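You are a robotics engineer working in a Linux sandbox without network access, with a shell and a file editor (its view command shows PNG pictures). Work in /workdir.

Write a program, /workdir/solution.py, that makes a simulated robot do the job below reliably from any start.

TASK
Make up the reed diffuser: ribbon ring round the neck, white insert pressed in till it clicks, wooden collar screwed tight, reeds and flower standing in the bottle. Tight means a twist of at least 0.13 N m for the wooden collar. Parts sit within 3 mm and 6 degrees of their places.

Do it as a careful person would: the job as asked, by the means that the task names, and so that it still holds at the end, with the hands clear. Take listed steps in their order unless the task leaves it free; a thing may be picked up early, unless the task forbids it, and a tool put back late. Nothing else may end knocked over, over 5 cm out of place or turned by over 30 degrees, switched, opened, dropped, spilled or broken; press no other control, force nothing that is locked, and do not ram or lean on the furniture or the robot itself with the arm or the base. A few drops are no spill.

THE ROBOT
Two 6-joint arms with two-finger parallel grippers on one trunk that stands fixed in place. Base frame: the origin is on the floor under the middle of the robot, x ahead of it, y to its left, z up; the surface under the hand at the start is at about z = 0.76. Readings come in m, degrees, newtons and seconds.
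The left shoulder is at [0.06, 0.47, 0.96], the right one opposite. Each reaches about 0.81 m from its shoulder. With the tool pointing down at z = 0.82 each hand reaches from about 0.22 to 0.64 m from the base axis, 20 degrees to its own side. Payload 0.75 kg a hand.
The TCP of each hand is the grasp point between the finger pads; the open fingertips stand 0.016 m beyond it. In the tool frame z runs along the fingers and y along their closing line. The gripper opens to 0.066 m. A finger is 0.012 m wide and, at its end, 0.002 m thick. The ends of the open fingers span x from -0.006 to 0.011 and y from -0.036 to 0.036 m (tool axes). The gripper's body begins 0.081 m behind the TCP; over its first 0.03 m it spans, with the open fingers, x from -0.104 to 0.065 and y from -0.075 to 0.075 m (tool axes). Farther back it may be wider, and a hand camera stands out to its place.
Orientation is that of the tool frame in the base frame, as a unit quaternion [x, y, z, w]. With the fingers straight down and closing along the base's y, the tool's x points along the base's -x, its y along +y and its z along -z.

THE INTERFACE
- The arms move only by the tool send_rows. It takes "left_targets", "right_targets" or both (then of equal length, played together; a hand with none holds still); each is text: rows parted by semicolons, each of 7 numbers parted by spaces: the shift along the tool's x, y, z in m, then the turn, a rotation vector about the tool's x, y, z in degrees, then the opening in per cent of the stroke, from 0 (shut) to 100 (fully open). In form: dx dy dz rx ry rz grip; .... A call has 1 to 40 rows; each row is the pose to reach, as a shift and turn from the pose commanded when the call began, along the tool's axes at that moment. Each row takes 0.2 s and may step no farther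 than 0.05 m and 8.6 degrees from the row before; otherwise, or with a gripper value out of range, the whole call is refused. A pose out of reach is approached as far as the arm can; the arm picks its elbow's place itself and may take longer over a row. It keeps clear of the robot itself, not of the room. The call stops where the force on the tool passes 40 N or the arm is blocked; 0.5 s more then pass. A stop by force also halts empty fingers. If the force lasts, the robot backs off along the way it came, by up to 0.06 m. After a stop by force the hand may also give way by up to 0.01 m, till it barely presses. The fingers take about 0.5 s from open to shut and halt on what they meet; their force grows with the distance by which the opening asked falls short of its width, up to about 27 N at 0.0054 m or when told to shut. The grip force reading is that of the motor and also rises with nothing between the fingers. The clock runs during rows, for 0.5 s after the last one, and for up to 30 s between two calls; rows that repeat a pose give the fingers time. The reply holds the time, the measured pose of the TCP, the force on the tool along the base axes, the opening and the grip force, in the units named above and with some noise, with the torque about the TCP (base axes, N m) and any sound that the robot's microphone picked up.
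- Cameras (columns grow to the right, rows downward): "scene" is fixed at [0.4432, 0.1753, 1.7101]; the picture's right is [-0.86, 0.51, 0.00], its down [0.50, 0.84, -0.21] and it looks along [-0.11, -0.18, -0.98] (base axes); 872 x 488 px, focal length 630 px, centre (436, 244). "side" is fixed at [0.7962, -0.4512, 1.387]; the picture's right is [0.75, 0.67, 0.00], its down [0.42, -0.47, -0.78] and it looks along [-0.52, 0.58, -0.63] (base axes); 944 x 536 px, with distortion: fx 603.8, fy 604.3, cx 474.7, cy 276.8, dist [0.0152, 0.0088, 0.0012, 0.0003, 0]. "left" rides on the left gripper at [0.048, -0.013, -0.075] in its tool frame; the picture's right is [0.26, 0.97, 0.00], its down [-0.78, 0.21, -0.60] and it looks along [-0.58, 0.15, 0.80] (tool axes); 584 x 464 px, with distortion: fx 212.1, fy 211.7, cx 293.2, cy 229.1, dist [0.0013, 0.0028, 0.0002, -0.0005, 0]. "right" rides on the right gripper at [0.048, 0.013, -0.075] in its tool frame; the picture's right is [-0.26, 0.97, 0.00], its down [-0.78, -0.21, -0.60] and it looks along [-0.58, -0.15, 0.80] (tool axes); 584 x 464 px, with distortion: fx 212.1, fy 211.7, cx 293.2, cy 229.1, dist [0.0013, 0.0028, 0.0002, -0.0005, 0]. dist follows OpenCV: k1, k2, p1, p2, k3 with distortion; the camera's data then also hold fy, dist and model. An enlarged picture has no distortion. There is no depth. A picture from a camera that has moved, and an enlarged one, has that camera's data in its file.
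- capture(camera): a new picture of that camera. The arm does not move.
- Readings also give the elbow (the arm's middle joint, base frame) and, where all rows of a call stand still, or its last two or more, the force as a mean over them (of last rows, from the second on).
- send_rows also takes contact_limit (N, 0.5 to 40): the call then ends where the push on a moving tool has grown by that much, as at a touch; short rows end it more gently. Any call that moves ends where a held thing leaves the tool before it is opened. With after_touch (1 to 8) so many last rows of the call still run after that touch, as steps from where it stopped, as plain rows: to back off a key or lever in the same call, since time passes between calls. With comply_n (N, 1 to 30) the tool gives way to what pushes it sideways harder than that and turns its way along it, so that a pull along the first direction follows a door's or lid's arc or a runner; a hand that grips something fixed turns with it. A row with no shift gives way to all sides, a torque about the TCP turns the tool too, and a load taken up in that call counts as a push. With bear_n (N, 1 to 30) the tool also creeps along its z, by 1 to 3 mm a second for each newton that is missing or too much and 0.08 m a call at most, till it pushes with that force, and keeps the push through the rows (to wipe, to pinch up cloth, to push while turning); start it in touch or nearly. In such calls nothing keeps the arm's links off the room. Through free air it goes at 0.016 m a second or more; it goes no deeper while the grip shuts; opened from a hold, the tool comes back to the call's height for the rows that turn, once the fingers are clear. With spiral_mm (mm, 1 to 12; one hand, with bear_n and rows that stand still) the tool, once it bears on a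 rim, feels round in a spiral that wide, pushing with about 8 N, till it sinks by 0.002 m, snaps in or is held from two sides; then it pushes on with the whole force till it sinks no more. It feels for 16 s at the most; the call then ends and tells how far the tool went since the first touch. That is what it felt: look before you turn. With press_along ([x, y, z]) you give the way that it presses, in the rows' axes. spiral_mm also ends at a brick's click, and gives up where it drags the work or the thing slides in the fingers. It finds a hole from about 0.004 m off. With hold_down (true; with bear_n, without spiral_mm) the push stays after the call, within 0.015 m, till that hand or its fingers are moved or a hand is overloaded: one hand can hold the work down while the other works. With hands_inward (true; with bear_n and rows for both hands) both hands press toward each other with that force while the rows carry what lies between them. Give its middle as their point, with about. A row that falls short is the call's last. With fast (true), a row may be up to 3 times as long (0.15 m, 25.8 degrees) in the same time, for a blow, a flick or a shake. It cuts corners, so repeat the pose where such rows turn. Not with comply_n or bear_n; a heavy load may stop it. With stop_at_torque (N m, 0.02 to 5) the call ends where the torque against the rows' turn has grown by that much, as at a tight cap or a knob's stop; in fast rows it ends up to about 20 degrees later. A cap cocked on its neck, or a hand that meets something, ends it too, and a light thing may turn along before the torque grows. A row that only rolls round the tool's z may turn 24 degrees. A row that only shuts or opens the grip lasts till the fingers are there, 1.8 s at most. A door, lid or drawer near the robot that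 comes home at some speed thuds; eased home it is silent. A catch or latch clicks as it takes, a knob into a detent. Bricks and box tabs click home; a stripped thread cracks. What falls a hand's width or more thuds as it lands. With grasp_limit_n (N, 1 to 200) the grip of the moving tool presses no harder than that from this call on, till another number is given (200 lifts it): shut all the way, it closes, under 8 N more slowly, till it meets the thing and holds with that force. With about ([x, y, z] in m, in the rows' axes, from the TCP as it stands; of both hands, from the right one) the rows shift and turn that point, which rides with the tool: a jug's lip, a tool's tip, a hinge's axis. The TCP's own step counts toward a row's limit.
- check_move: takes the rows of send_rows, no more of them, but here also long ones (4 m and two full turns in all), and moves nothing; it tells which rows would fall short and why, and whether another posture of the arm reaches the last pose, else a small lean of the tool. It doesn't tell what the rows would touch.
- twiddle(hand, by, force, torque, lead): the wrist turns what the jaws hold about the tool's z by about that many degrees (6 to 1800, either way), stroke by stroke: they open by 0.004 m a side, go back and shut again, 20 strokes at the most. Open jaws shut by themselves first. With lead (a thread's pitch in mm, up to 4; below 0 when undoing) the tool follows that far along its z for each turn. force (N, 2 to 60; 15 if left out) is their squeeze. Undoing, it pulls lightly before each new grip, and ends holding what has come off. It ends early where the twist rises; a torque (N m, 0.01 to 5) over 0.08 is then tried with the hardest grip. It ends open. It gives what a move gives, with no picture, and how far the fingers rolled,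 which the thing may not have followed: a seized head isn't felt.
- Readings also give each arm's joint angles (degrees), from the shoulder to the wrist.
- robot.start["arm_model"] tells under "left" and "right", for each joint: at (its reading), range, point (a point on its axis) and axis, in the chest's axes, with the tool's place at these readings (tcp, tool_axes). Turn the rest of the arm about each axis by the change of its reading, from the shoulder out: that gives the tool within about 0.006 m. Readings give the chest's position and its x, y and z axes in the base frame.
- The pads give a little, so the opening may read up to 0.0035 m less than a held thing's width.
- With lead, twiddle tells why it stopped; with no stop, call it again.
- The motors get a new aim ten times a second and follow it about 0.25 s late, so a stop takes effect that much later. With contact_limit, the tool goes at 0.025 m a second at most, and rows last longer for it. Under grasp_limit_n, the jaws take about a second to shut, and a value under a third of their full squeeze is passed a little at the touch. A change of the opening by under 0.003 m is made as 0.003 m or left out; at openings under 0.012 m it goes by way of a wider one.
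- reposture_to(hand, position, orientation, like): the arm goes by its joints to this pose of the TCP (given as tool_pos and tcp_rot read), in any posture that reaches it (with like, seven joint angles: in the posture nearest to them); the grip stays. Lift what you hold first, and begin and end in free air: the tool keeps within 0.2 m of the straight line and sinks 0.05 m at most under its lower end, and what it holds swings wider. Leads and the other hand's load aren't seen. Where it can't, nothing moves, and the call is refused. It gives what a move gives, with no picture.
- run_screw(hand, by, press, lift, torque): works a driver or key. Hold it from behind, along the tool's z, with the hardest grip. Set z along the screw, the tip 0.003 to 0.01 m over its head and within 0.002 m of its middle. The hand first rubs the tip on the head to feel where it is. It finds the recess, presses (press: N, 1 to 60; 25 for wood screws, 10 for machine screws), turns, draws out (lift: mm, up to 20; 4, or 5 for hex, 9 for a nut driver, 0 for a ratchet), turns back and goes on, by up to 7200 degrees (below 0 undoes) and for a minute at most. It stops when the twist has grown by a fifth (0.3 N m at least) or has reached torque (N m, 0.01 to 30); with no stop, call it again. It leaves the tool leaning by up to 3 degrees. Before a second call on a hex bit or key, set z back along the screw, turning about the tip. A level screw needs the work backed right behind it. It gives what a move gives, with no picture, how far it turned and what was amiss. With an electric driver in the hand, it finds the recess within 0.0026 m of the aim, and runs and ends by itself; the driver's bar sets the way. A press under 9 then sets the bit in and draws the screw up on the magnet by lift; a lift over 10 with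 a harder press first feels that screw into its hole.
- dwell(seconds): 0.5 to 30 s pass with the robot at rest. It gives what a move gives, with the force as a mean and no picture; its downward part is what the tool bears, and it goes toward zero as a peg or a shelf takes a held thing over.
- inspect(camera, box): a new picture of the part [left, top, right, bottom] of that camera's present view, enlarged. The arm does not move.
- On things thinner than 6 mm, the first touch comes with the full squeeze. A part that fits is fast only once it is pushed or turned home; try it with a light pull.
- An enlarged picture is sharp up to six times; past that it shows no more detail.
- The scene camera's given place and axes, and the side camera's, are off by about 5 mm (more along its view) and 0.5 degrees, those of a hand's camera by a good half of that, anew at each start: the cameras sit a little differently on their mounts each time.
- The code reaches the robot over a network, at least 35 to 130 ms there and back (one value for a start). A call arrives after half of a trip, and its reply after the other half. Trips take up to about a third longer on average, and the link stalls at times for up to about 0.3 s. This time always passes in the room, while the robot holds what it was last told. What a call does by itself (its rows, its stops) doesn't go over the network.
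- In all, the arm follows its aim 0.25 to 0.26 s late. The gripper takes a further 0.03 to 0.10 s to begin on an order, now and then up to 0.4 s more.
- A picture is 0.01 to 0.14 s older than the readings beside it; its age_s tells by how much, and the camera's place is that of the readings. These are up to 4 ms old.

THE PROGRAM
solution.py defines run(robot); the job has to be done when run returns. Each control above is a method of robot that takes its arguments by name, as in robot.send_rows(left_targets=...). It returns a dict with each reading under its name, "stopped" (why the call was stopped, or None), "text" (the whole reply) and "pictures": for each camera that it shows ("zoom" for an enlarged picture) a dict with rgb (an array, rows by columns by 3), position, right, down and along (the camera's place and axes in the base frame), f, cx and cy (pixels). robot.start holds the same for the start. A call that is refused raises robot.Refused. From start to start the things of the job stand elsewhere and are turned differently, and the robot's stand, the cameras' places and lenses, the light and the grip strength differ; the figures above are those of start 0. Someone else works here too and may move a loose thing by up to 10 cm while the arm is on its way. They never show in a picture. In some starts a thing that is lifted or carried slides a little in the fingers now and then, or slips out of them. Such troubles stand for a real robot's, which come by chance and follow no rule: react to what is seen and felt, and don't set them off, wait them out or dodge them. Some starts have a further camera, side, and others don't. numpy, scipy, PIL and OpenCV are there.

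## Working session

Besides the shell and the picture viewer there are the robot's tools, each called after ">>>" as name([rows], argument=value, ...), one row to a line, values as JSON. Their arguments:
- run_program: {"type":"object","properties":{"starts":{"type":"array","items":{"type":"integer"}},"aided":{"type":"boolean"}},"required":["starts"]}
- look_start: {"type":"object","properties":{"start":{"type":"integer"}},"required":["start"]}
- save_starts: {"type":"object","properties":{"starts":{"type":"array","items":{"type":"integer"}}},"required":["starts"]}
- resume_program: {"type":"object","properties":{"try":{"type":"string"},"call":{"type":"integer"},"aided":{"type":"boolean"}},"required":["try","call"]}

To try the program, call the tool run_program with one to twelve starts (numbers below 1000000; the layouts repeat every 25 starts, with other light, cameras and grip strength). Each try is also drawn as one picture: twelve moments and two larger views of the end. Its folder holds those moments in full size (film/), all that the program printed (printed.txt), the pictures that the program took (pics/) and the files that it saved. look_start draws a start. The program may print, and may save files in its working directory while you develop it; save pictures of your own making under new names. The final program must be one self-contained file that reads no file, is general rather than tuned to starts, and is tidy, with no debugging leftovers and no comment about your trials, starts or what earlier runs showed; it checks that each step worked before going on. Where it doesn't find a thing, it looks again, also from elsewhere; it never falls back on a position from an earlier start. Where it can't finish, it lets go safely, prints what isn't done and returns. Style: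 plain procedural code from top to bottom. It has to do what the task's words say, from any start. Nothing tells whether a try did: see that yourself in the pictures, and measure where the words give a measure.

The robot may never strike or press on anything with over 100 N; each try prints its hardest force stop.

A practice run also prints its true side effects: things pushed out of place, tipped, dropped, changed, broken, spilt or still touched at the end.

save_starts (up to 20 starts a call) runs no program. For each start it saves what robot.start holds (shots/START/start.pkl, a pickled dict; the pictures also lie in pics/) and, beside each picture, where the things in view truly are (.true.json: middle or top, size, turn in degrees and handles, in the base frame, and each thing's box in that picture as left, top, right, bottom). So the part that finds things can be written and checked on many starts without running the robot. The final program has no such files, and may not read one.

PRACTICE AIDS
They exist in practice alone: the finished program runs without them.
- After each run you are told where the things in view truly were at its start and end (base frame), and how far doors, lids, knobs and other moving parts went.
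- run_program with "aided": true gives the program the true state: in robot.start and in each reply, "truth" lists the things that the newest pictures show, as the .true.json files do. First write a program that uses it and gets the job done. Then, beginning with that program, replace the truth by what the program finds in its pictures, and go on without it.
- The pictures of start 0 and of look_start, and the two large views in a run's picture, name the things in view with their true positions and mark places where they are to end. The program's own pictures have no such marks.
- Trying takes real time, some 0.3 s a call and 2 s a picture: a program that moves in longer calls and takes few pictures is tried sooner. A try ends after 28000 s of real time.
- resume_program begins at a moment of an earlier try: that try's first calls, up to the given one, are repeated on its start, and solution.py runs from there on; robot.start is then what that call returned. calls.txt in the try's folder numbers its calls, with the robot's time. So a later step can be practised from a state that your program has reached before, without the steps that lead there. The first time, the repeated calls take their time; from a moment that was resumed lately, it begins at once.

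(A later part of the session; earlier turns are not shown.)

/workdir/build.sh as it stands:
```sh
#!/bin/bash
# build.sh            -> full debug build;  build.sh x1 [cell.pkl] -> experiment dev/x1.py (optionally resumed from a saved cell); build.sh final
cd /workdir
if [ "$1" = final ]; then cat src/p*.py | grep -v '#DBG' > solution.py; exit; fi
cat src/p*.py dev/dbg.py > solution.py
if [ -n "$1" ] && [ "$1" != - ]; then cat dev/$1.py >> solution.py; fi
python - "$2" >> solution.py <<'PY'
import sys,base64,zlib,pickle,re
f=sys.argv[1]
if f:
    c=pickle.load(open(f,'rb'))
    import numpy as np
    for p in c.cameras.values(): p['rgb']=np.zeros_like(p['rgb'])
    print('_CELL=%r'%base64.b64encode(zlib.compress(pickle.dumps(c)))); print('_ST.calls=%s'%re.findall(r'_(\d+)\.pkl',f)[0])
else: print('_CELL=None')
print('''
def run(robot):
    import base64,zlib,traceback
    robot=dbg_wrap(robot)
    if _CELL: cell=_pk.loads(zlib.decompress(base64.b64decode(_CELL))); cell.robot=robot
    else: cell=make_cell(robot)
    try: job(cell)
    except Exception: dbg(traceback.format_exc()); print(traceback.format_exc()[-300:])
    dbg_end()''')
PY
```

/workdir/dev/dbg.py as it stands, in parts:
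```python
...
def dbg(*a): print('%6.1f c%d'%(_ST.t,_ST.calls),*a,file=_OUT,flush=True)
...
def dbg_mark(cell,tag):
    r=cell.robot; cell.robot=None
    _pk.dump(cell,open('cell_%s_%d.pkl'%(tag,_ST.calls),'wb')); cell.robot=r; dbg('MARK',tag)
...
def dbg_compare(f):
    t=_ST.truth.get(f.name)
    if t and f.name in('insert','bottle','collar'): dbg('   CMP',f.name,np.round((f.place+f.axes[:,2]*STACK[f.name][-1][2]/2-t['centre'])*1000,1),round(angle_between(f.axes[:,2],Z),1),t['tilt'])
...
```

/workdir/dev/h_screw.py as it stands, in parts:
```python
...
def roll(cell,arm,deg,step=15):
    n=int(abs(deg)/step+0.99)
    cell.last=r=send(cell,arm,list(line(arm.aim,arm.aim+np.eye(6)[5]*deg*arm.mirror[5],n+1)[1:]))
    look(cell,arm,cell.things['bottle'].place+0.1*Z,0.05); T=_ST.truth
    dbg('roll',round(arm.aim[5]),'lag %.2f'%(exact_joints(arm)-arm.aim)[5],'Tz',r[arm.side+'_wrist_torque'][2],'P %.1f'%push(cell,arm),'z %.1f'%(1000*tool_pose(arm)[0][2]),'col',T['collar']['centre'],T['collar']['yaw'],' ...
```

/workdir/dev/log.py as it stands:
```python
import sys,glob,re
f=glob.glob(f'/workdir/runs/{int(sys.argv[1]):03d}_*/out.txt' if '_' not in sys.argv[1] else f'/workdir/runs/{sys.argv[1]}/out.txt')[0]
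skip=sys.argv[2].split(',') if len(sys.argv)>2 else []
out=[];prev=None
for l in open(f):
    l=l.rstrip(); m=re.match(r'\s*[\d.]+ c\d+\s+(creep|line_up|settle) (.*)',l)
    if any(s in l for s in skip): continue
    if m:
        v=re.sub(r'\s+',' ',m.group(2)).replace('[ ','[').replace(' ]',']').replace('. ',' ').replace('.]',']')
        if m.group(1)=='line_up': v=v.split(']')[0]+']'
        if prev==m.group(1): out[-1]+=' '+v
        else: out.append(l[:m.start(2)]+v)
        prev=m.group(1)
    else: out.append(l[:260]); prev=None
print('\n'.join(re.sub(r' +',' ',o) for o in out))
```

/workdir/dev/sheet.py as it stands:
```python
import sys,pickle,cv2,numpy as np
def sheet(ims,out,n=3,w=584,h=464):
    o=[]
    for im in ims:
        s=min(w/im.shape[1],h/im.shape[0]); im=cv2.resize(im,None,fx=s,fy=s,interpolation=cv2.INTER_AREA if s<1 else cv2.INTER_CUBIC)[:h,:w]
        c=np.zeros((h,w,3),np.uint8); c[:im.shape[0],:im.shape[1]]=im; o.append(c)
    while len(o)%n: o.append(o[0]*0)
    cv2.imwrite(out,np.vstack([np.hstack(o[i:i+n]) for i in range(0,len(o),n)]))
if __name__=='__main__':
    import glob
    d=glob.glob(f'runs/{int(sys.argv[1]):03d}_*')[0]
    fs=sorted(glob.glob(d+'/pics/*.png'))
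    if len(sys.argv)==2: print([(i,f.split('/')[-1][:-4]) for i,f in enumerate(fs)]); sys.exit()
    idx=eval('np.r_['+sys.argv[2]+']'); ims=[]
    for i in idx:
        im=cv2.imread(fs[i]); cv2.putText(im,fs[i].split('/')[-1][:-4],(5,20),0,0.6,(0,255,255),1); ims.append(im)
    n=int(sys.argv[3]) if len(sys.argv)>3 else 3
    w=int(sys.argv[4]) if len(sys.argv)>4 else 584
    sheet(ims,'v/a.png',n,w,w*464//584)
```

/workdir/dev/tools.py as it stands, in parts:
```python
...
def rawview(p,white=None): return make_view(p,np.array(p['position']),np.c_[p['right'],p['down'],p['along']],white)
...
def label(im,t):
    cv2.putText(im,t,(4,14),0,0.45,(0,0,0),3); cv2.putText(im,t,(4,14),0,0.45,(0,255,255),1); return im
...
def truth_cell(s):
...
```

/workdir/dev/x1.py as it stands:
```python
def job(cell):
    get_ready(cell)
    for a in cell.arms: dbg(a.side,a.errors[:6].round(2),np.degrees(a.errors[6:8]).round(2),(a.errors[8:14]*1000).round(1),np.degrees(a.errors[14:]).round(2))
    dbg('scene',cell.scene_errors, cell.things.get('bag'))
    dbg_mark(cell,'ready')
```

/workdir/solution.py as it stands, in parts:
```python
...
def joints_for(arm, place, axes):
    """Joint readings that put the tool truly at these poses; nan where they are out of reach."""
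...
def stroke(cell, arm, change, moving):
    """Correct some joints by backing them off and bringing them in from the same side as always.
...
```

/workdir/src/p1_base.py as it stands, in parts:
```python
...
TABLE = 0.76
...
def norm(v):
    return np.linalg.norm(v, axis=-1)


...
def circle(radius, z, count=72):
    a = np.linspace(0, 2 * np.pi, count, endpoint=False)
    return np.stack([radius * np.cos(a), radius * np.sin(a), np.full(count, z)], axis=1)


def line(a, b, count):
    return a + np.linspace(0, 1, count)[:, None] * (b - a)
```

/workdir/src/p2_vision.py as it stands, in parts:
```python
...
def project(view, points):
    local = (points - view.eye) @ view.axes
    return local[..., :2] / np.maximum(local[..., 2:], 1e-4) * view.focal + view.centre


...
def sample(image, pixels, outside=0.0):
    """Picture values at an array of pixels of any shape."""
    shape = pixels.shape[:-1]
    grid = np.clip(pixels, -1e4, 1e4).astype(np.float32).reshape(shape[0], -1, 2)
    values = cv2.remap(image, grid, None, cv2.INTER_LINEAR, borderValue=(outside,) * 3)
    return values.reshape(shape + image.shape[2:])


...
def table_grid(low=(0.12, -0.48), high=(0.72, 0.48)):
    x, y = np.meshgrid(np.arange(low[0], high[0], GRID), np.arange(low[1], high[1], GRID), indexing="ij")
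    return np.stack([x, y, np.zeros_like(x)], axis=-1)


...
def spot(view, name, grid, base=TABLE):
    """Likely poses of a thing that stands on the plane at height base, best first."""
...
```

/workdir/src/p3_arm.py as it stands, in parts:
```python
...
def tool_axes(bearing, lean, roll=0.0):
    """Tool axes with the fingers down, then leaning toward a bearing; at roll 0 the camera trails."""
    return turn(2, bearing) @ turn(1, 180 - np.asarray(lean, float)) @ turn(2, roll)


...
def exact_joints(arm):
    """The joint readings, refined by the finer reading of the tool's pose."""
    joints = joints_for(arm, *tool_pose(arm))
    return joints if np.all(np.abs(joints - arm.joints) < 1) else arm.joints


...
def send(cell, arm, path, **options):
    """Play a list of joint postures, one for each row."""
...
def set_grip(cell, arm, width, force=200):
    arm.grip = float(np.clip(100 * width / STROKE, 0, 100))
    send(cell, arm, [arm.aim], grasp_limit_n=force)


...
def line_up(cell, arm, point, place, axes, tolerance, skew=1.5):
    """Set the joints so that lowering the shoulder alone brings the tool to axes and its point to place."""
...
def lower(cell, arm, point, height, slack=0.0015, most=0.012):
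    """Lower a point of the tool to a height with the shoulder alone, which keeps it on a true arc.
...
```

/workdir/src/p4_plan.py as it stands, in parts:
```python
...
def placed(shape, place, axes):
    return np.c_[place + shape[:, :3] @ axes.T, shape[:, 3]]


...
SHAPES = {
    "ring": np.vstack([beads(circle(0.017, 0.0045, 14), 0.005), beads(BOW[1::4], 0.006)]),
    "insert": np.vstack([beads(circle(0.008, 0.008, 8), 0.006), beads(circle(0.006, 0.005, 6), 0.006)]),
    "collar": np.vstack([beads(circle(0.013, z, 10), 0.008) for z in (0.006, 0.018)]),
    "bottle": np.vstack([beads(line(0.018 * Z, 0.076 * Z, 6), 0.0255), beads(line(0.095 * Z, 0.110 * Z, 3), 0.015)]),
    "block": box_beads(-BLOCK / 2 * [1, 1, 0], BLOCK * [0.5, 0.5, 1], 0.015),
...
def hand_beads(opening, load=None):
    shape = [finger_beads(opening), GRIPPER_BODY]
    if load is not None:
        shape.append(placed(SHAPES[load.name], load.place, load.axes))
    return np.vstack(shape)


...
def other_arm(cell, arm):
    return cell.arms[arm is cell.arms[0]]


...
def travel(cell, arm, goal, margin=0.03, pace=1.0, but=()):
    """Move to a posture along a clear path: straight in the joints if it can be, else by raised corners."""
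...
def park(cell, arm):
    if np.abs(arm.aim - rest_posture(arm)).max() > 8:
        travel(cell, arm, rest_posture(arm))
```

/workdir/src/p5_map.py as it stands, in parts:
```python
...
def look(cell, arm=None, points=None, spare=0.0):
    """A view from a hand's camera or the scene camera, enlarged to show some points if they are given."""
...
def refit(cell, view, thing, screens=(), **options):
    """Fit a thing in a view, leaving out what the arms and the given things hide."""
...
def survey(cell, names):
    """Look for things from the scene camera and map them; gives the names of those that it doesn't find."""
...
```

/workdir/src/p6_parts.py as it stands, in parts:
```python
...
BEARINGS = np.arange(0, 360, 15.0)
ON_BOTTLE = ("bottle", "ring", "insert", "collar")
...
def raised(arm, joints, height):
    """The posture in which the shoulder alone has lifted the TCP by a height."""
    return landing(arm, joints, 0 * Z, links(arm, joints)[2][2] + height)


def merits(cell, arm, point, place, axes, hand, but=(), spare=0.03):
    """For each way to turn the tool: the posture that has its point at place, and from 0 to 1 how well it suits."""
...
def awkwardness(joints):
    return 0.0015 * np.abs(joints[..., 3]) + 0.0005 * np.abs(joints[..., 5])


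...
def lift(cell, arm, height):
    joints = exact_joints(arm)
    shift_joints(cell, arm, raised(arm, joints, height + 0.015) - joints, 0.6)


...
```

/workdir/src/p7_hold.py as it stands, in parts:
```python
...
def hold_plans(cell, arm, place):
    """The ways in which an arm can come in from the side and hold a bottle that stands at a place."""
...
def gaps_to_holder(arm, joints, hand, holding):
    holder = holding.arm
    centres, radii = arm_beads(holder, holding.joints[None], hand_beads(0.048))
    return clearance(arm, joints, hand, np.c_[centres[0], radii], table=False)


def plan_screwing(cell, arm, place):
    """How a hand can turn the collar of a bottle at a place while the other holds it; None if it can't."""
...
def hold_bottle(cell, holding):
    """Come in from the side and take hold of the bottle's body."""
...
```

```bash
cd /workdir
cat > dev/lay.py <<'E'
exec(open('/workdir/dev/tools.py').read())
ims=[]
for s in range(20):
    cell=truth_cell(s); st=cell.robot.start
    v=rawview(st['pictures']['scene'])
    S=500; x,y=np.meshgrid(np.arange(0.85,0.15,-1/S),np.arange(0.5,-0.5,-1/S),indexing='ij')
    im=np.clip(sample(v.image,project(v,np.stack([x,y,0*x+TABLE],-1)))[:,:,::-1]*170,0,255).astype('u1')
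    P=lambda p:(int((0.5-p[1])*S),int((0.85-p[0])*S))
    for k,t in cell.things.items():
        for b in placed(SHAPES[t.name],t.place,t.axes): cv2.circle(im,P(b),max(int(b[3]*S),1),dict(bottle=(0,0,255),ring=(255,0,255),insert=(255,255,0),collar=(0,200,255),block=(0,60,120),reed=(0,0,0),flower=(0,160,0),bag=(200,100,0))[t.name],1)
    for a in cell.arms: cv2.circle(im,P(a.shoulder),int(0.585*S),(0,120,0),1)
    ims.append(label(im,str(s)))
sheet(ims,'v/a.png',4,500,350)
E
python dev/lay.py
```

```text
(no output)
```

View /workdir/v/a.png

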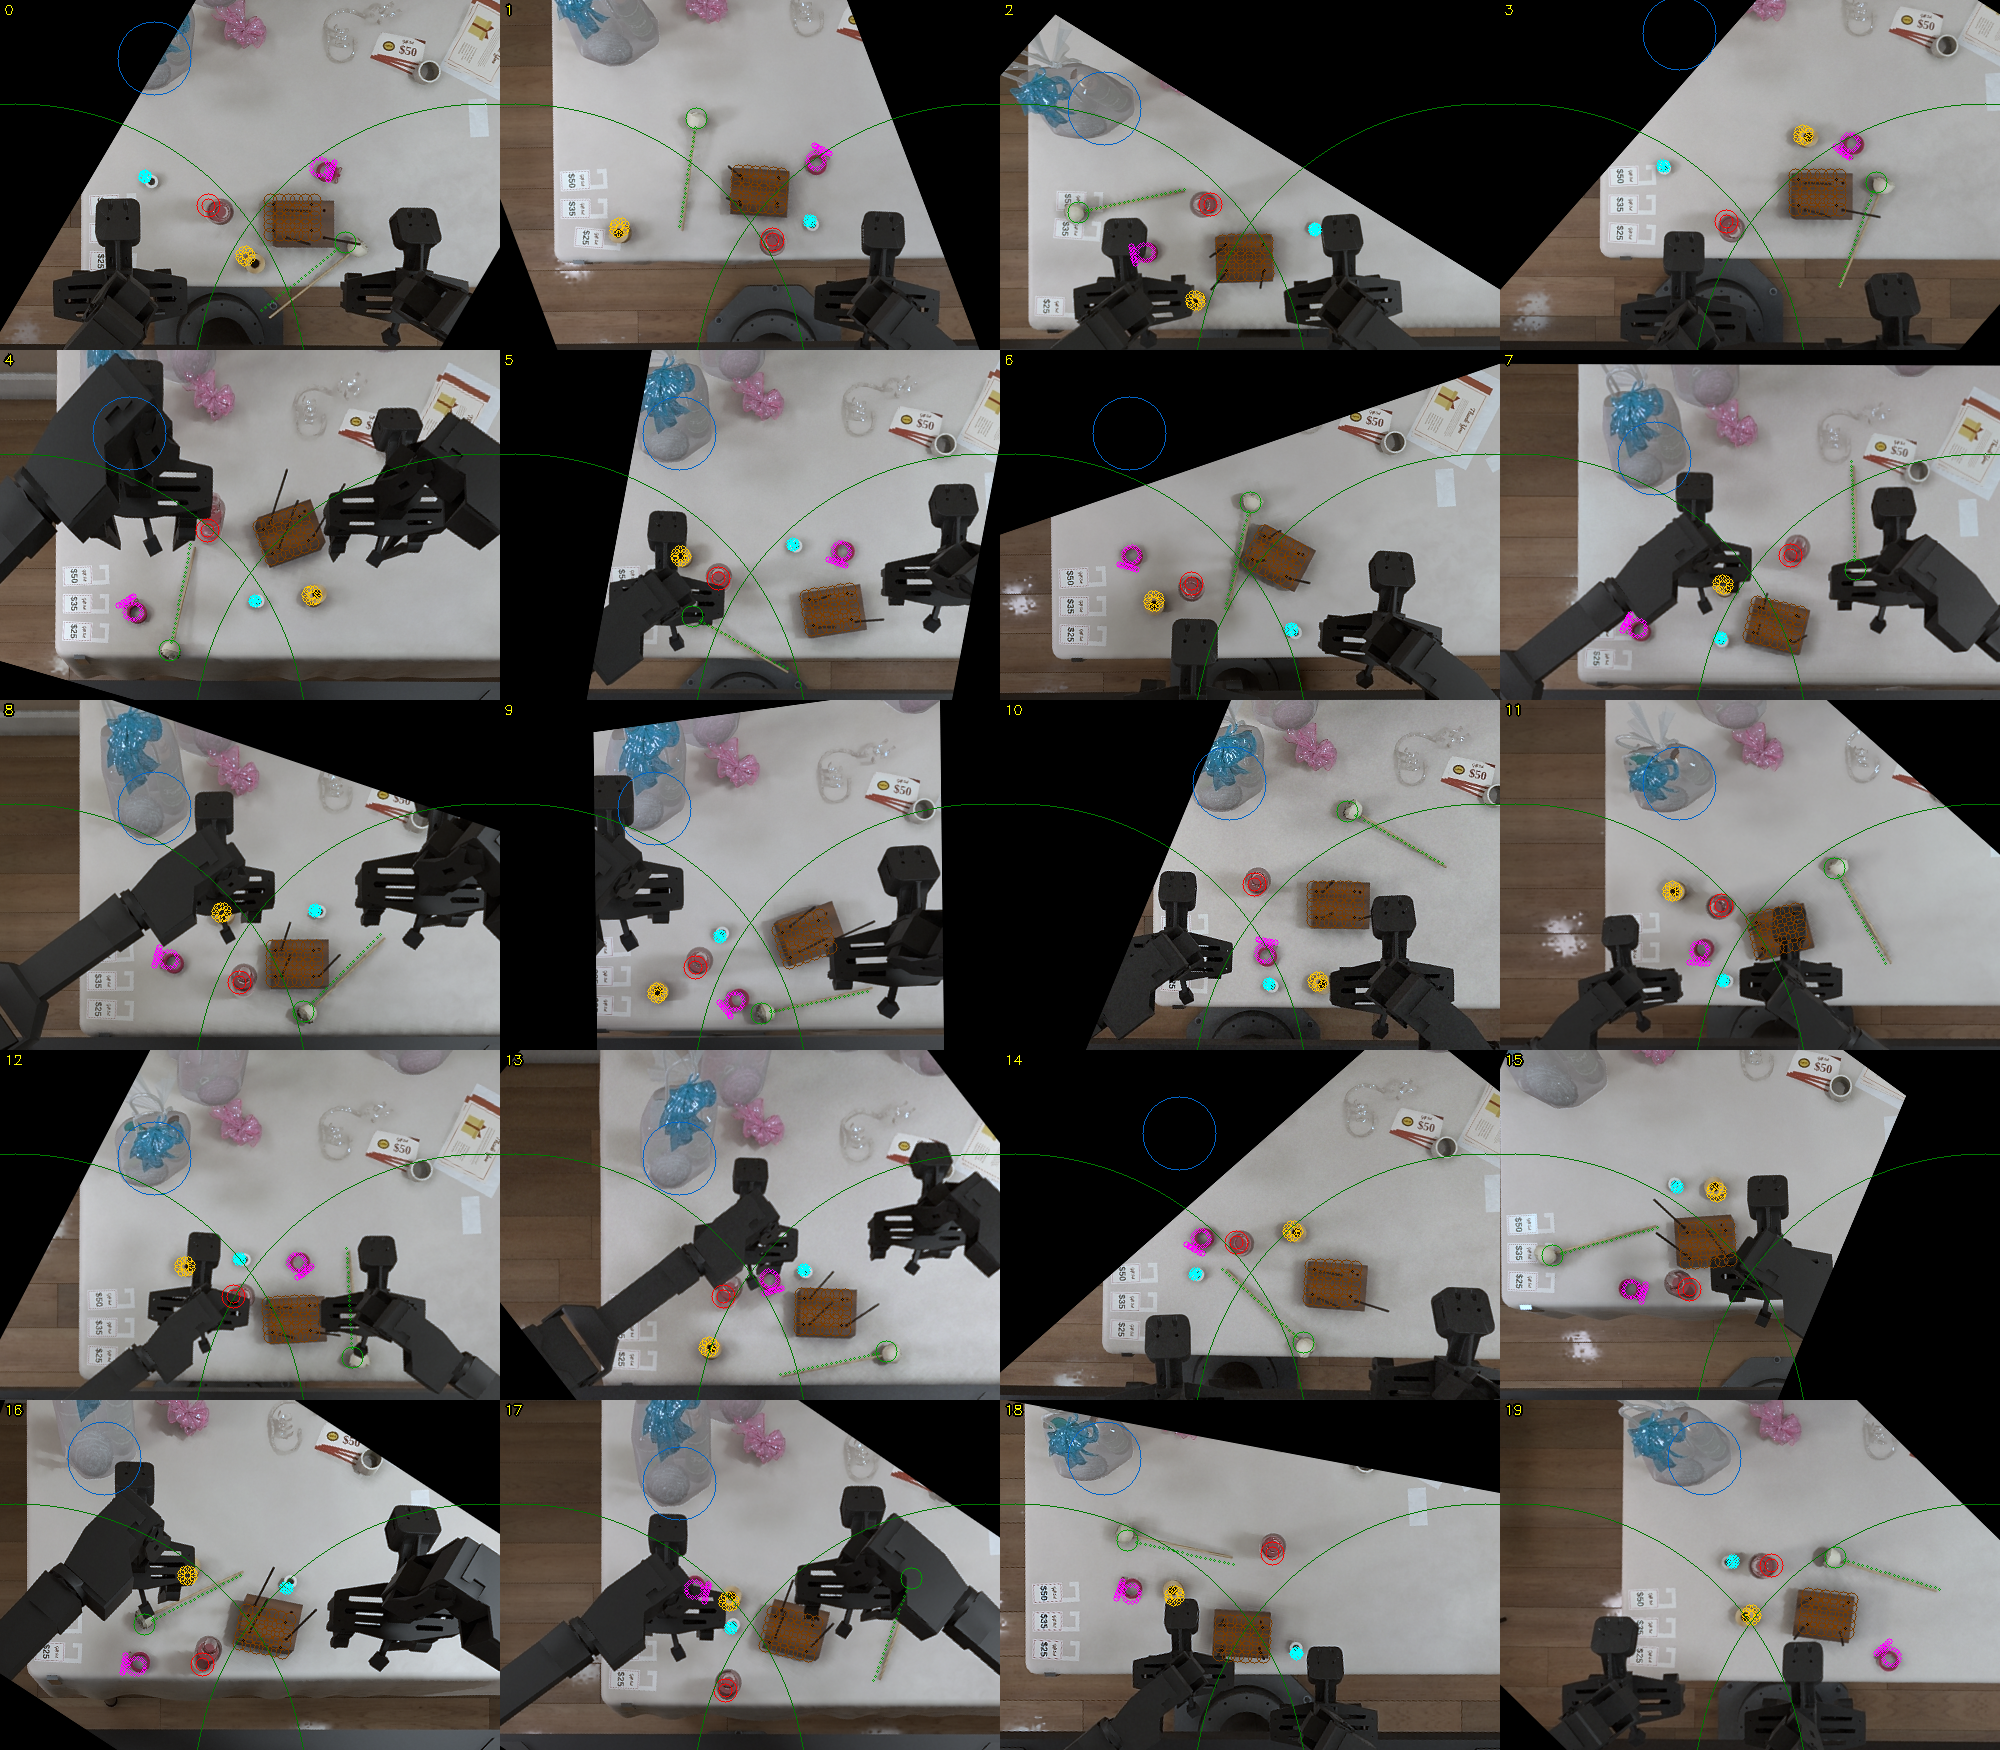

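```bash
cd /workdir
cat > dev/t5.py <<'E'
exec(open('/workdir/dev/tools.py').read())
import time,multiprocessing as mp
def screw_merit(cell,arm,place):
    point, hand = 0.006 * Z, hand_beads(0.050)
    axes = tool_axes(BEARINGS, 0)
    joints, merit = merits(cell, arm, point, place + 0.124 * Z, axes, hand, ON_BOTTLE)
    order = np.argsort(joints[:, 5] * arm.mirror[5]); joints, merit = joints[order], merit[order]
    if np.lib.stride_tricks.sliding_window_view(merit,7).min(axis=1).max()<=0: return 0
    best=0
    for h in sorted(hold_plans(cell, other_arm(cell, arm), place),key=lambda h:-h.merit)[:8]:
        both = np.minimum(merit, (gaps_to_holder(arm, joints, hand, h) - 0.002) / 0.012)
        best=max(best,min(np.lib.stride_tricks.sliding_window_view(both, 5).min(axis=1).max(),h.merit+awkwardness(h.joints)))
        if best>0.95: break
    return best
def one(s):
    cell=truth_cell(s); S=500; im=np.full((250,400,3),255,'u1'); P=lambda p:(int((0.4-p[1])*S),int((0.68-p[0])*S))
    b=cell.things['bottle'].place; good=[]
    for x in np.arange(0.25,0.58,0.03):
        for y in np.arange(-0.24,0.25,0.03):
            p=np.array([x,y,TABLE]); m=[screw_merit(cell,a,p) for a in cell.arms]
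            cv2.rectangle(im,P(p+0.014),P(p-0.014),(int(255-200*m[1]),int(255-60*max(m)),int(255-200*m[0])),-1)
            if max(m)>0.8: good.append(norm(p-b))
    for k,t in cell.things.items():
        for q in placed(SHAPES[t.name],t.place,t.axes): cv2.circle(im,P(q),max(int(q[3]*S),1),(0,0,255) if k=='bottle' else (0,0,0),1)
    return label(im,'%d here %.2f nearest %.2f'%(s,max(screw_merit(cell,a,b) for a in cell.arms),min(good or [9])))
sheet(mp.Pool(2).map(one,range(20)),'v/a.png',4,400,250)
E
export OMP_NUM_THREADS=1 OPENBLAS_NUM_THREADS=1; time python dev/t5.py
```

```text
real	0m42.654s
user	1m12.103s
sys	0m8.207s
```

View /workdir/v/a.png

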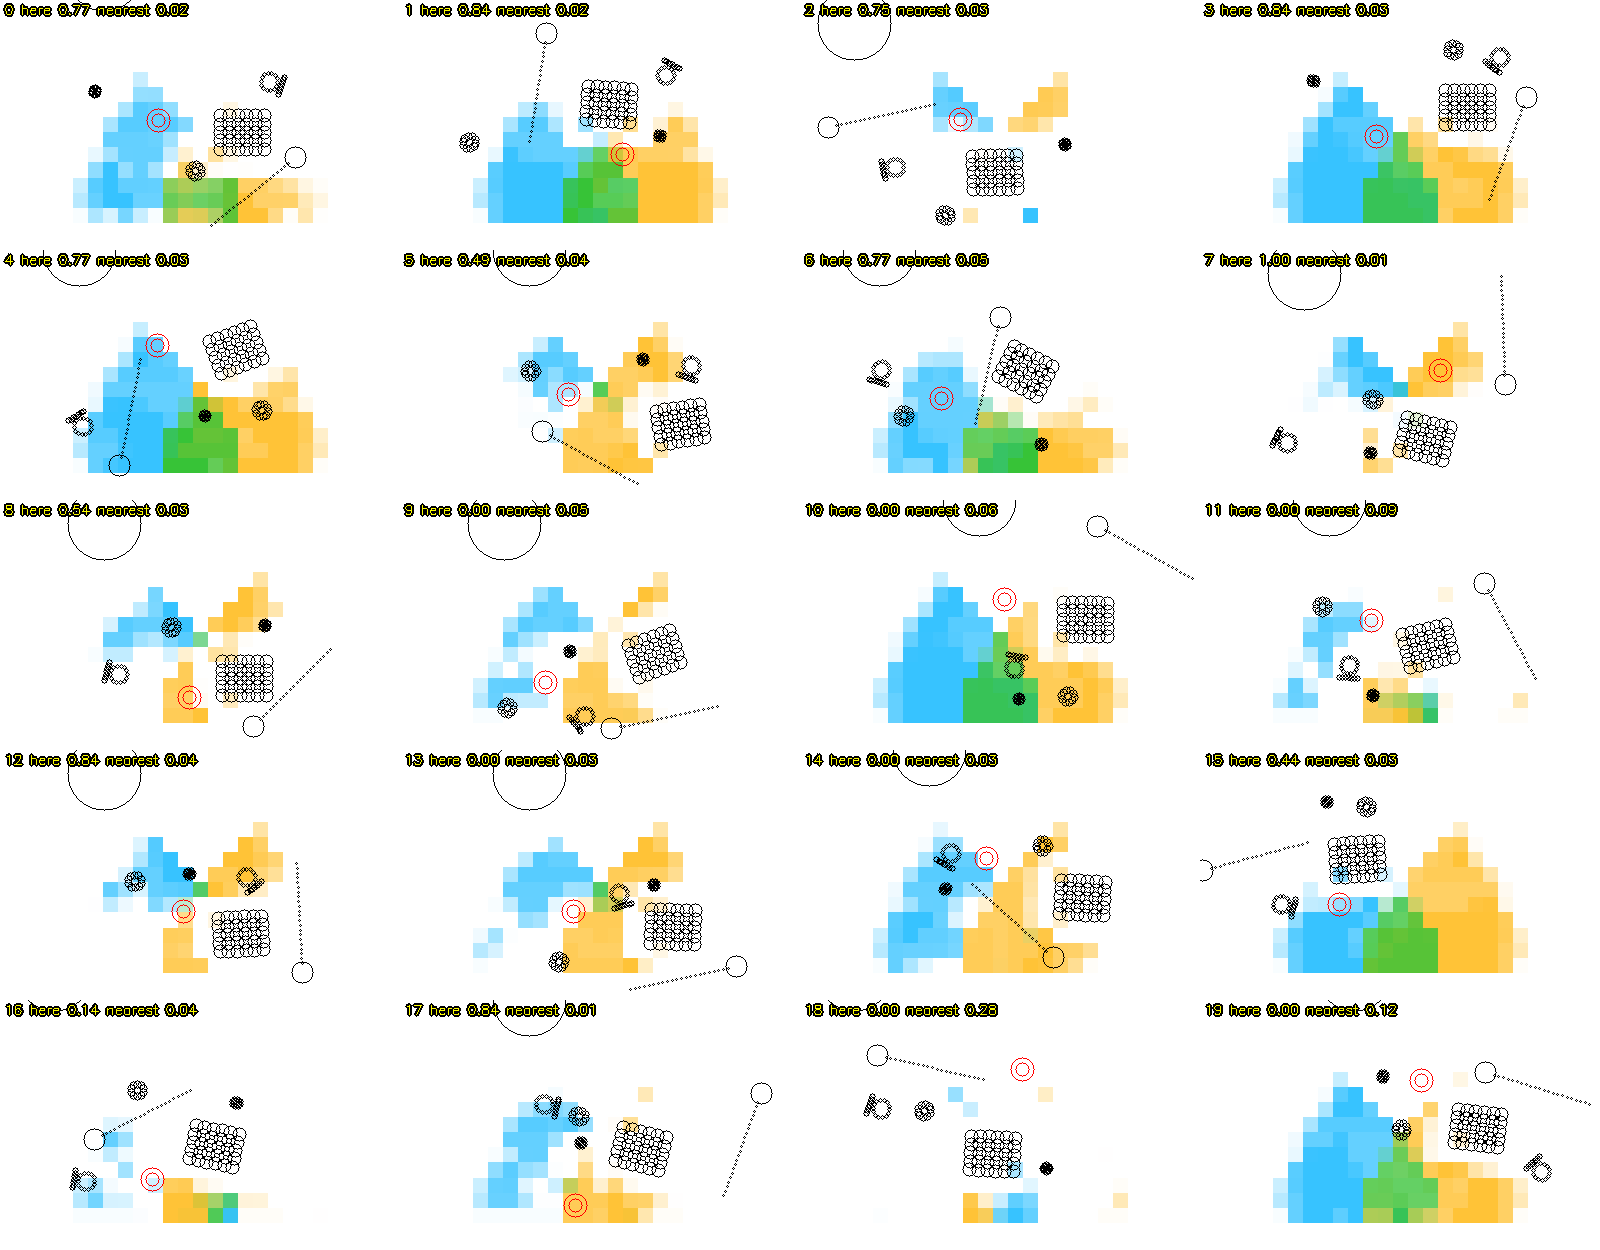

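```bash
cd /workdir && (cat dev/h_screw.py; cat <<'E'
def job(cell):
    arm,right=cell.arms; point=0.006*Z; b=cell.things['bottle'].place
    q=exact_joints(arm); aim=q-np.array([0,1.2,-0.3,0,0,0])
    send(cell,arm,list(line(arm.aim,aim,4)[1:])); set_grip(cell,arm,0.052); lift(cell,arm,0.04)
    cell.things['collar'].place=b+0.107*Z
    park(cell,arm); survey(cell,('bottle',)) if 0 else None
    p=plan_screwing(cell,arm,b); hold_bottle(cell,p.holding); dbg_mark(cell,'hold')
    travel(cell,arm,raised(arm,p.joints,0.04),margin=0.015,but=('collar',)); dbg(p.joints)
    view=look(cell,arm,b+0.12*Z,0.05); g=spot(view,'collar',table_grid(b[:2]-0.06,b[:2]+0.06),b[2]+0.107)[0]
    c=refit(cell,view,g,reach=0.003,lean=2,slack=(0.01,0.01,0.002)); dbg(c.match); dbg_compare(c)
    line_up(cell,arm,point,c.place+0.016*Z,p.axes,0.0008); lower(cell,arm,point,c.place[2]+0.016)
    set_grip(cell,arm,0); dbg_mark(cell,'grip')
    for k in range(5): roll(cell,arm,5,2)
    for k in range(20): roll(cell,arm,3,1)
    for k in range(3): roll(cell,arm,-2,1)
    dbg_mark(cell,'turned')
E
) > dev/x23.py; ./build.sh x23 runs/046_start0/cell_turned_549.pkl
```

```text
(no output)
```

>>> resume_program(try="046_start0", call=549, aided=true)

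```text
start 0: the program ran to its end; ended at 864 s after 83 calls; force stops 0; side effects: rd bottle is still touched; rd collar is still touched; picture: runs/048_start0/film.png
truly, at the start (base frame, m): diffuser bottle middle [0.439, 0.083, 0.819], turned -46.0 degrees; ribbon ring middle [0.516, -0.139, 0.764], turned -17.0 degrees; reed middle [0.389, -0.047, 0.859], turned -90.0 degrees; reed middle [0.389, -0.123, 0.859], turned -90.0 degrees; reed middle [0.441, -0.047, 0.859], turned -90.0 degrees; wood flower middle [0.302, -0.114, 0.765], turned 39.0 degrees; neck insert middle [0.497, 0.21, 0.766], turned -7.0 degrees; wooden collar middle [0.338, 0.009, 0.772], turned 29.0 degrees; reed block middle [0.415, -0.085, 0.777], turned -90.0 degrees; 25 dollar hang tag middle [0.338, 0.287, 0.76], turned 177.0 degrees; 35 dollar hang tag middle [0.395, 0.287, 0.76], turned 180.0 degrees; 50 dollar hang tag middle [0.452, 0.287, 0.76], turned -177.0 degrees; fern gift bow middle [0.703, 0.191, 0.986], turned -88.0 degrees; fern gift bag front handle middle [0.721, 0.195, 1.003], turned -88.0 degrees; fern gift bag back handle middle [0.767, 0.2, 1.009], turned -90.0 degrees; bottle cap middle [0.744, 0.234, 0.914], turned -83.0 degrees
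truly, at the end (base frame, m): diffuser bottle middle [0.435, 0.086, 0.819], turned -71.0 degrees; ribbon ring middle [0.433, 0.085, 0.857], turned -63.0 degrees; reed middle [0.389, -0.047, 0.859], turned -90.0 degrees; reed middle [0.389, -0.123, 0.859], turned -90.0 degrees; reed middle [0.441, -0.047, 0.859], turned -90.0 degrees; wood flower middle [0.302, -0.114, 0.765], turned 39.0 degrees; neck insert middle [0.435, 0.086, 0.874], turned -56.0 degrees; wooden collar middle [0.435, 0.086, 0.878], turned -16.0 degrees; reed block middle [0.415, -0.085, 0.777], turned -90.0 degrees; 50 dollar hang tag middle [0.452, 0.287, 0.76], turned -177.0 degrees; 35 dollar hang tag middle [0.395, 0.287, 0.76], turned 180.0 degrees; 25 dollar hang tag middle [0.338, 0.287, 0.76], turned 177.0 degrees; packed bath pouf middle [0.696, 0.217, 0.815], turned -86.0 degrees; fern gift bow middle [0.703, 0.191, 0.986], turned -88.0 degrees; fern gift bag middle [0.736, 0.201, 0.861]; clear cap middle [0.75, 0.159, 0.934], turned -85.0 degrees
```

```bash
cd /workdir && python dev/log.py 48 | cut -c1-200
```

```text
 785.6 c552 travel left 0 2 [-10. -29. 108. 7. 81. -10.] [0.041 0.221]
 792.4 c554 travel right 12 3 [ 70. 46. 94. -121. 44. 143.] [0.221 0.008]
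 799.6 c557 side view 0.5691318327974276 [-3.2789 2.8735 -0.6992]
 801.5 c558 line_up [4.6 5.3 -0] [-1.3 -2.7 -0] [-0.5 -0.8 -0] [-0.3 -0.2 -0]
 809.8 c564 hold 0.0461 [-0.0973 0.3859 1.2207] 0.3957539740163273
 809.8 c564 MARK hold
 809.8 c564 travel left 0 2 [ 44. 38. 58. 3. 81. -61.] [0.221 0.024]
 813.6 c565 [ 44.1441 42.3268 57.9023 3.3478 80.5349 -61.3128]
 813.6 c566 0.9186046511627907
 813.6 c566 CMP collar [ 0.9 -1.6 -0.3] 1.1 0
 813.6 c566 line_up [-3.9 3 -0] [-3.5 2.8 -0] [-7.8 -3.9 -0] [7.9 3.4 -0] [-5.3 -3.1 -0] [-3.1 -2.4 -0] [9.5 4.7 -0] [-0 0.4 -0]
 827.4 c576 MARK grip
 828.8 c578 roll -66 lag 0.39 Tz 0.07 P 2.6 z 888.6 col [0.435, 0.086, 0.879] 60.0 bot [0.435, 0.086] -71.0 0 rel 229.0
 830.1 c580 roll -71 lag 0.23 Tz 0.06 P 3.1 z 888.6 col [0.435, 0.086, 0.879] 54.0 bot [0.435, 0.086] -71.0 0 rel 235.0
 831.4 c582 roll -76 lag 0.07 Tz 0.04 P 3.0 z 888.5 col [0.435, 0.086, 0.878] 49.0 bot [0.435, 0.086] -71.0 0 rel 240.0
 832.7 c584 roll -81 lag 0.40 Tz 0.08 P 1.2 z 888.4 col [0.435, 0.086, 0.878] 45.0 bot [0.435, 0.086] -71.0 0 rel 244.0
 834.0 c586 roll -86 lag 0.25 Tz 0.05 P 0.1 z 888.4 col [0.435, 0.086, 0.878] 39.0 bot [0.435, 0.086] -71.0 0 rel 250.0
 835.3 c588 roll -89 lag -0.05 Tz 0.04 P 2.8 z 888.0 col [0.435, 0.086, 0.878] 36.0 bot [0.435, 0.086] -71.0 0 rel 253.0
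 836.5 c590 roll -92 lag 0.27 Tz 0.07 P -0.1 z 888.2 col [0.435, 0.086, 0.878] 33.0 bot [0.435, 0.086] -71.0 0 rel 256.0
 837.9 c592 roll -95 lag 0.47 Tz 0.04 P 0.5 z 888.3 col [0.435, 0.086, 0.878] 30.0 bot [0.435, 0.086] -71.0 0 rel 259.0
 839.1 c594 roll -98 lag 0.36 Tz 0.09 P 3.1 z 888.1 col [0.435, 0.086, 0.878] 27.0 bot [0.435, 0.086] -71.0 0 rel 262.0
 840.5 c596 roll -101 lag 0.55 Tz 0.09 P 3.1 z 888.1 col [0.435, 0.086, 0.878] 24.0 bot [0.435, 0.086] -71.0 0 rel 265.0
 841.8 c598 roll -104 lag 0.46 Tz 0.08 P 2.5 z 888.1 col [0.435, 0.086, 0.878] 21.0 bot [0.435, 0.086] -71.0 0 rel 268.0
 843.0 c600 roll -107 lag 0.08 Tz 0.09 P 2.6 z 888.1 col [0.435, 0.086, 0.878] 18.0 bot [0.435, 0.086] -71.0 0 rel 271.0
 844.3 c602 roll -110 lag 0.45 Tz 0.06 P 1.8 z 888.0 col [0.435, 0.086, 0.878] 15.0 bot [0.435, 0.086] -71.0 0 rel 274.0
 845.6 c604 roll -113 lag 0.34 Tz 0.06 P 0.9 z 888.0 col [0.435, 0.086, 0.878] 12.0 bot [0.435, 0.086] -71.0 0 rel 277.0
 847.2 c606 roll -116 lag 0.03 Tz 0.01 P 5.2 z 887.9 col [0.435, 0.086, 0.878] 9.0 bot [0.435, 0.086] -71.0 0 rel 280.0
 848.5 c608 roll -119 lag 0.26 Tz 0.03 P 3.6 z 888.0 col [0.435, 0.086, 0.878] 6.0 bot [0.435, 0.086] -71.0 0 rel 283.0
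 849.8 c610 roll -122 lag 0.16 Tz 0.04 P 8.8 z 887.9 col [0.435, 0.086, 0.878] 3.0 bot [0.435, 0.086] -71.0 0 rel 286.0
 851.1 c612 roll -125 lag -0.02 Tz 0.03 P 0.9 z 888.0 col [0.435, 0.086, 0.878] 0.0 bot [0.435, 0.086] -71.0 0 rel 289.0
 852.3 c614 roll -128 lag 0.74 Tz 0.02 P 5.7 z 887.8 col [0.435, 0.086, 0.878] -3.0 bot [0.435, 0.086] -71.0 0 rel 292.0
 853.7 c616 roll -131 lag 0.60 Tz 0.02 P 4.6 z 887.7 col [0.435, 0.086, 0.878] -6.0 bot [0.435, 0.086] -71.0 0 rel 295.0
 855.0 c618 roll -134 lag 0.70 Tz 0.04 P 0.6 z 888.1 col [0.435, 0.086, 0.878] -9.0 bot [0.435, 0.086] -71.0 0 rel 298.0
 856.3 c620 roll -137 lag 0.17 Tz 0.05 P -1.0 z 887.6 col [0.435, 0.086, 0.878] -12.0 bot [0.435, 0.086] -71.0 0 rel 301.0
 857.6 c622 roll -140 lag 0.15 Tz 0.02 P 10.1 z 887.9 col [0.435, 0.086, 0.878] -15.0 bot [0.435, 0.086] -71.0 0 rel 304.0
 858.9 c624 roll -143 lag 0.36 Tz 0.05 P 7.6 z 887.9 col [0.435, 0.086, 0.878] -18.0 bot [0.435, 0.086] -71.0 0 rel 307.0
 860.1 c626 roll -146 lag 0.28 Tz 0.06 P -0.2 z 887.8 col [0.435, 0.086, 0.878] -21.0 bot [0.435, 0.086] -71.0 0 rel 310.0
 861.2 c628 roll -144 lag -0.42 Tz -0.01 P 0.1 z 887.9 col [0.435, 0.086, 0.878] -20.0 bot [0.435, 0.086] -71.0 0 rel 309.0
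 862.4 c630 roll -142 lag -0.46 Tz -0.03 P -0.9 z 887.9 col [0.435, 0.086, 0.878] -18.0 bot [0.435, 0.086] -71.0 0 rel 307.0
 863.4 c632 roll -140 lag -0.51 Tz -0.02 P -0.4 z 887.9 col [0.435, 0.086, 0.878] -16.0 bot [0.435, 0.086] -71.0 0 rel 305.0
 863.4 c632 MARK turned
```

```bash
cd /workdir; (cat dev/h_screw.py; cat <<'E'
def job(cell):
    arm,right=cell.arms; point=0.006*Z; b=cell.things['bottle'].place
    set_grip(cell,arm,0.05); _ST.joints=True
    send(cell,arm,list(line(arm.aim,np.r_[arm.aim[:5],0],9)[1:])); set_grip(cell,arm,0); _ST.joints=False; dbg_mark(cell,'grip')
    for k in range(32):
        roll(cell,arm,5,2)
    dbg_mark(cell,'turned')
E
) > dev/x24.py; ./build.sh x24 runs/048_start0/cell_turned_632.pkl; cp solution.py v/s24.py
(cat dev/h_screw.py; cat <<'E'
def job(cell):
    arm,right=cell.arms; point=0.006*Z; b=cell.things['bottle'].place
    axes=tool_axes(BEARINGS,0); J=joints_for(arm,b+0.122*Z-axes@point,axes); k=np.argmin(np.abs(J[:,5]+61)); _ST.joints=True
    travel(cell,arm,raised(arm,J[k],0.04),margin=0.015,but=('collar',))
    view=look(cell,arm,b+0.12*Z,0.05); g=spot(view,'collar',table_grid(b[:2]-0.06,b[:2]+0.06),b[2]+0.107)[0]
    c=refit(cell,view,g,reach=0.003,lean=2,slack=(0.01,0.01,0.002)); dbg(c.match); dbg_compare(c)
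    line_up(cell,arm,point,c.place+0.016*Z,axes[k],0.0008)
    for k in range(3):
        stroke(cell,arm,np.zeros(6),np.array([1,0,1,1,1,1]))
        for j in range(3): send(cell,arm,[arm.aim])
E
) > dev/x25.py
```

```text
(no output)
```

>>> resume_program(try="048_start0", call=632, aided=true)

```text
start 0: the program ran to its end; ended at 910 s after 67 calls; force stops 0; side effects: rd bottle is still touched; rd collar is still touched; picture: runs/049_start0/film.png
truly, at the start (base frame, m): diffuser bottle middle [0.439, 0.083, 0.819], turned -46.0 degrees; ribbon ring middle [0.516, -0.139, 0.764], turned -17.0 degrees; reed middle [0.389, -0.047, 0.859], turned -90.0 degrees; reed middle [0.389, -0.123, 0.859], turned -90.0 degrees; reed middle [0.441, -0.047, 0.859], turned -90.0 degrees; wood flower middle [0.302, -0.114, 0.765], turned 39.0 degrees; neck insert middle [0.497, 0.21, 0.766], turned -7.0 degrees; wooden collar middle [0.338, 0.009, 0.772], turned 29.0 degrees; reed block middle [0.415, -0.085, 0.777], turned -90.0 degrees; 25 dollar hang tag middle [0.338, 0.287, 0.76], turned 177.0 degrees; 35 dollar hang tag middle [0.395, 0.287, 0.76], turned 180.0 degrees; 50 dollar hang tag middle [0.452, 0.287, 0.76], turned -177.0 degrees; fern gift bow middle [0.703, 0.191, 0.986], turned -88.0 degrees; fern gift bag front handle middle [0.721, 0.195, 1.003], turned -88.0 degrees; fern gift bag back handle middle [0.767, 0.2, 1.009], turned -90.0 degrees; bottle cap middle [0.744, 0.234, 0.914], turned -83.0 degrees
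truly, at the end (base frame, m): diffuser bottle middle [0.433, 0.087, 0.819], turned -71.0 degrees; ribbon ring middle [0.431, 0.086, 0.857], turned -63.0 degrees; reed middle [0.389, -0.047, 0.859], turned -90.0 degrees; reed middle [0.389, -0.123, 0.859], turned -90.0 degrees; reed middle [0.441, -0.047, 0.859], turned -90.0 degrees; wood flower middle [0.302, -0.114, 0.765], turned 39.0 degrees; neck insert middle [0.433, 0.088, 0.874], turned -56.0 degrees; wooden collar middle [0.433, 0.088, 0.877], turned -177.0 degrees; reed block middle [0.415, -0.085, 0.777], turned -90.0 degrees; 50 dollar hang tag middle [0.452, 0.287, 0.76], turned -177.0 degrees; 35 dollar hang tag middle [0.395, 0.287, 0.76], turned 180.0 degrees; 25 dollar hang tag middle [0.338, 0.287, 0.76], turned 177.0 degrees; packed bath pouf middle [0.696, 0.217, 0.815], turned -86.0 degrees; fern gift bow middle [0.703, 0.191, 0.986], turned -88.0 degrees; fern gift bag middle [0.736, 0.201, 0.861]; body mist bottle middle [0.75, 0.159, 0.855], turned -85.0 degrees
```

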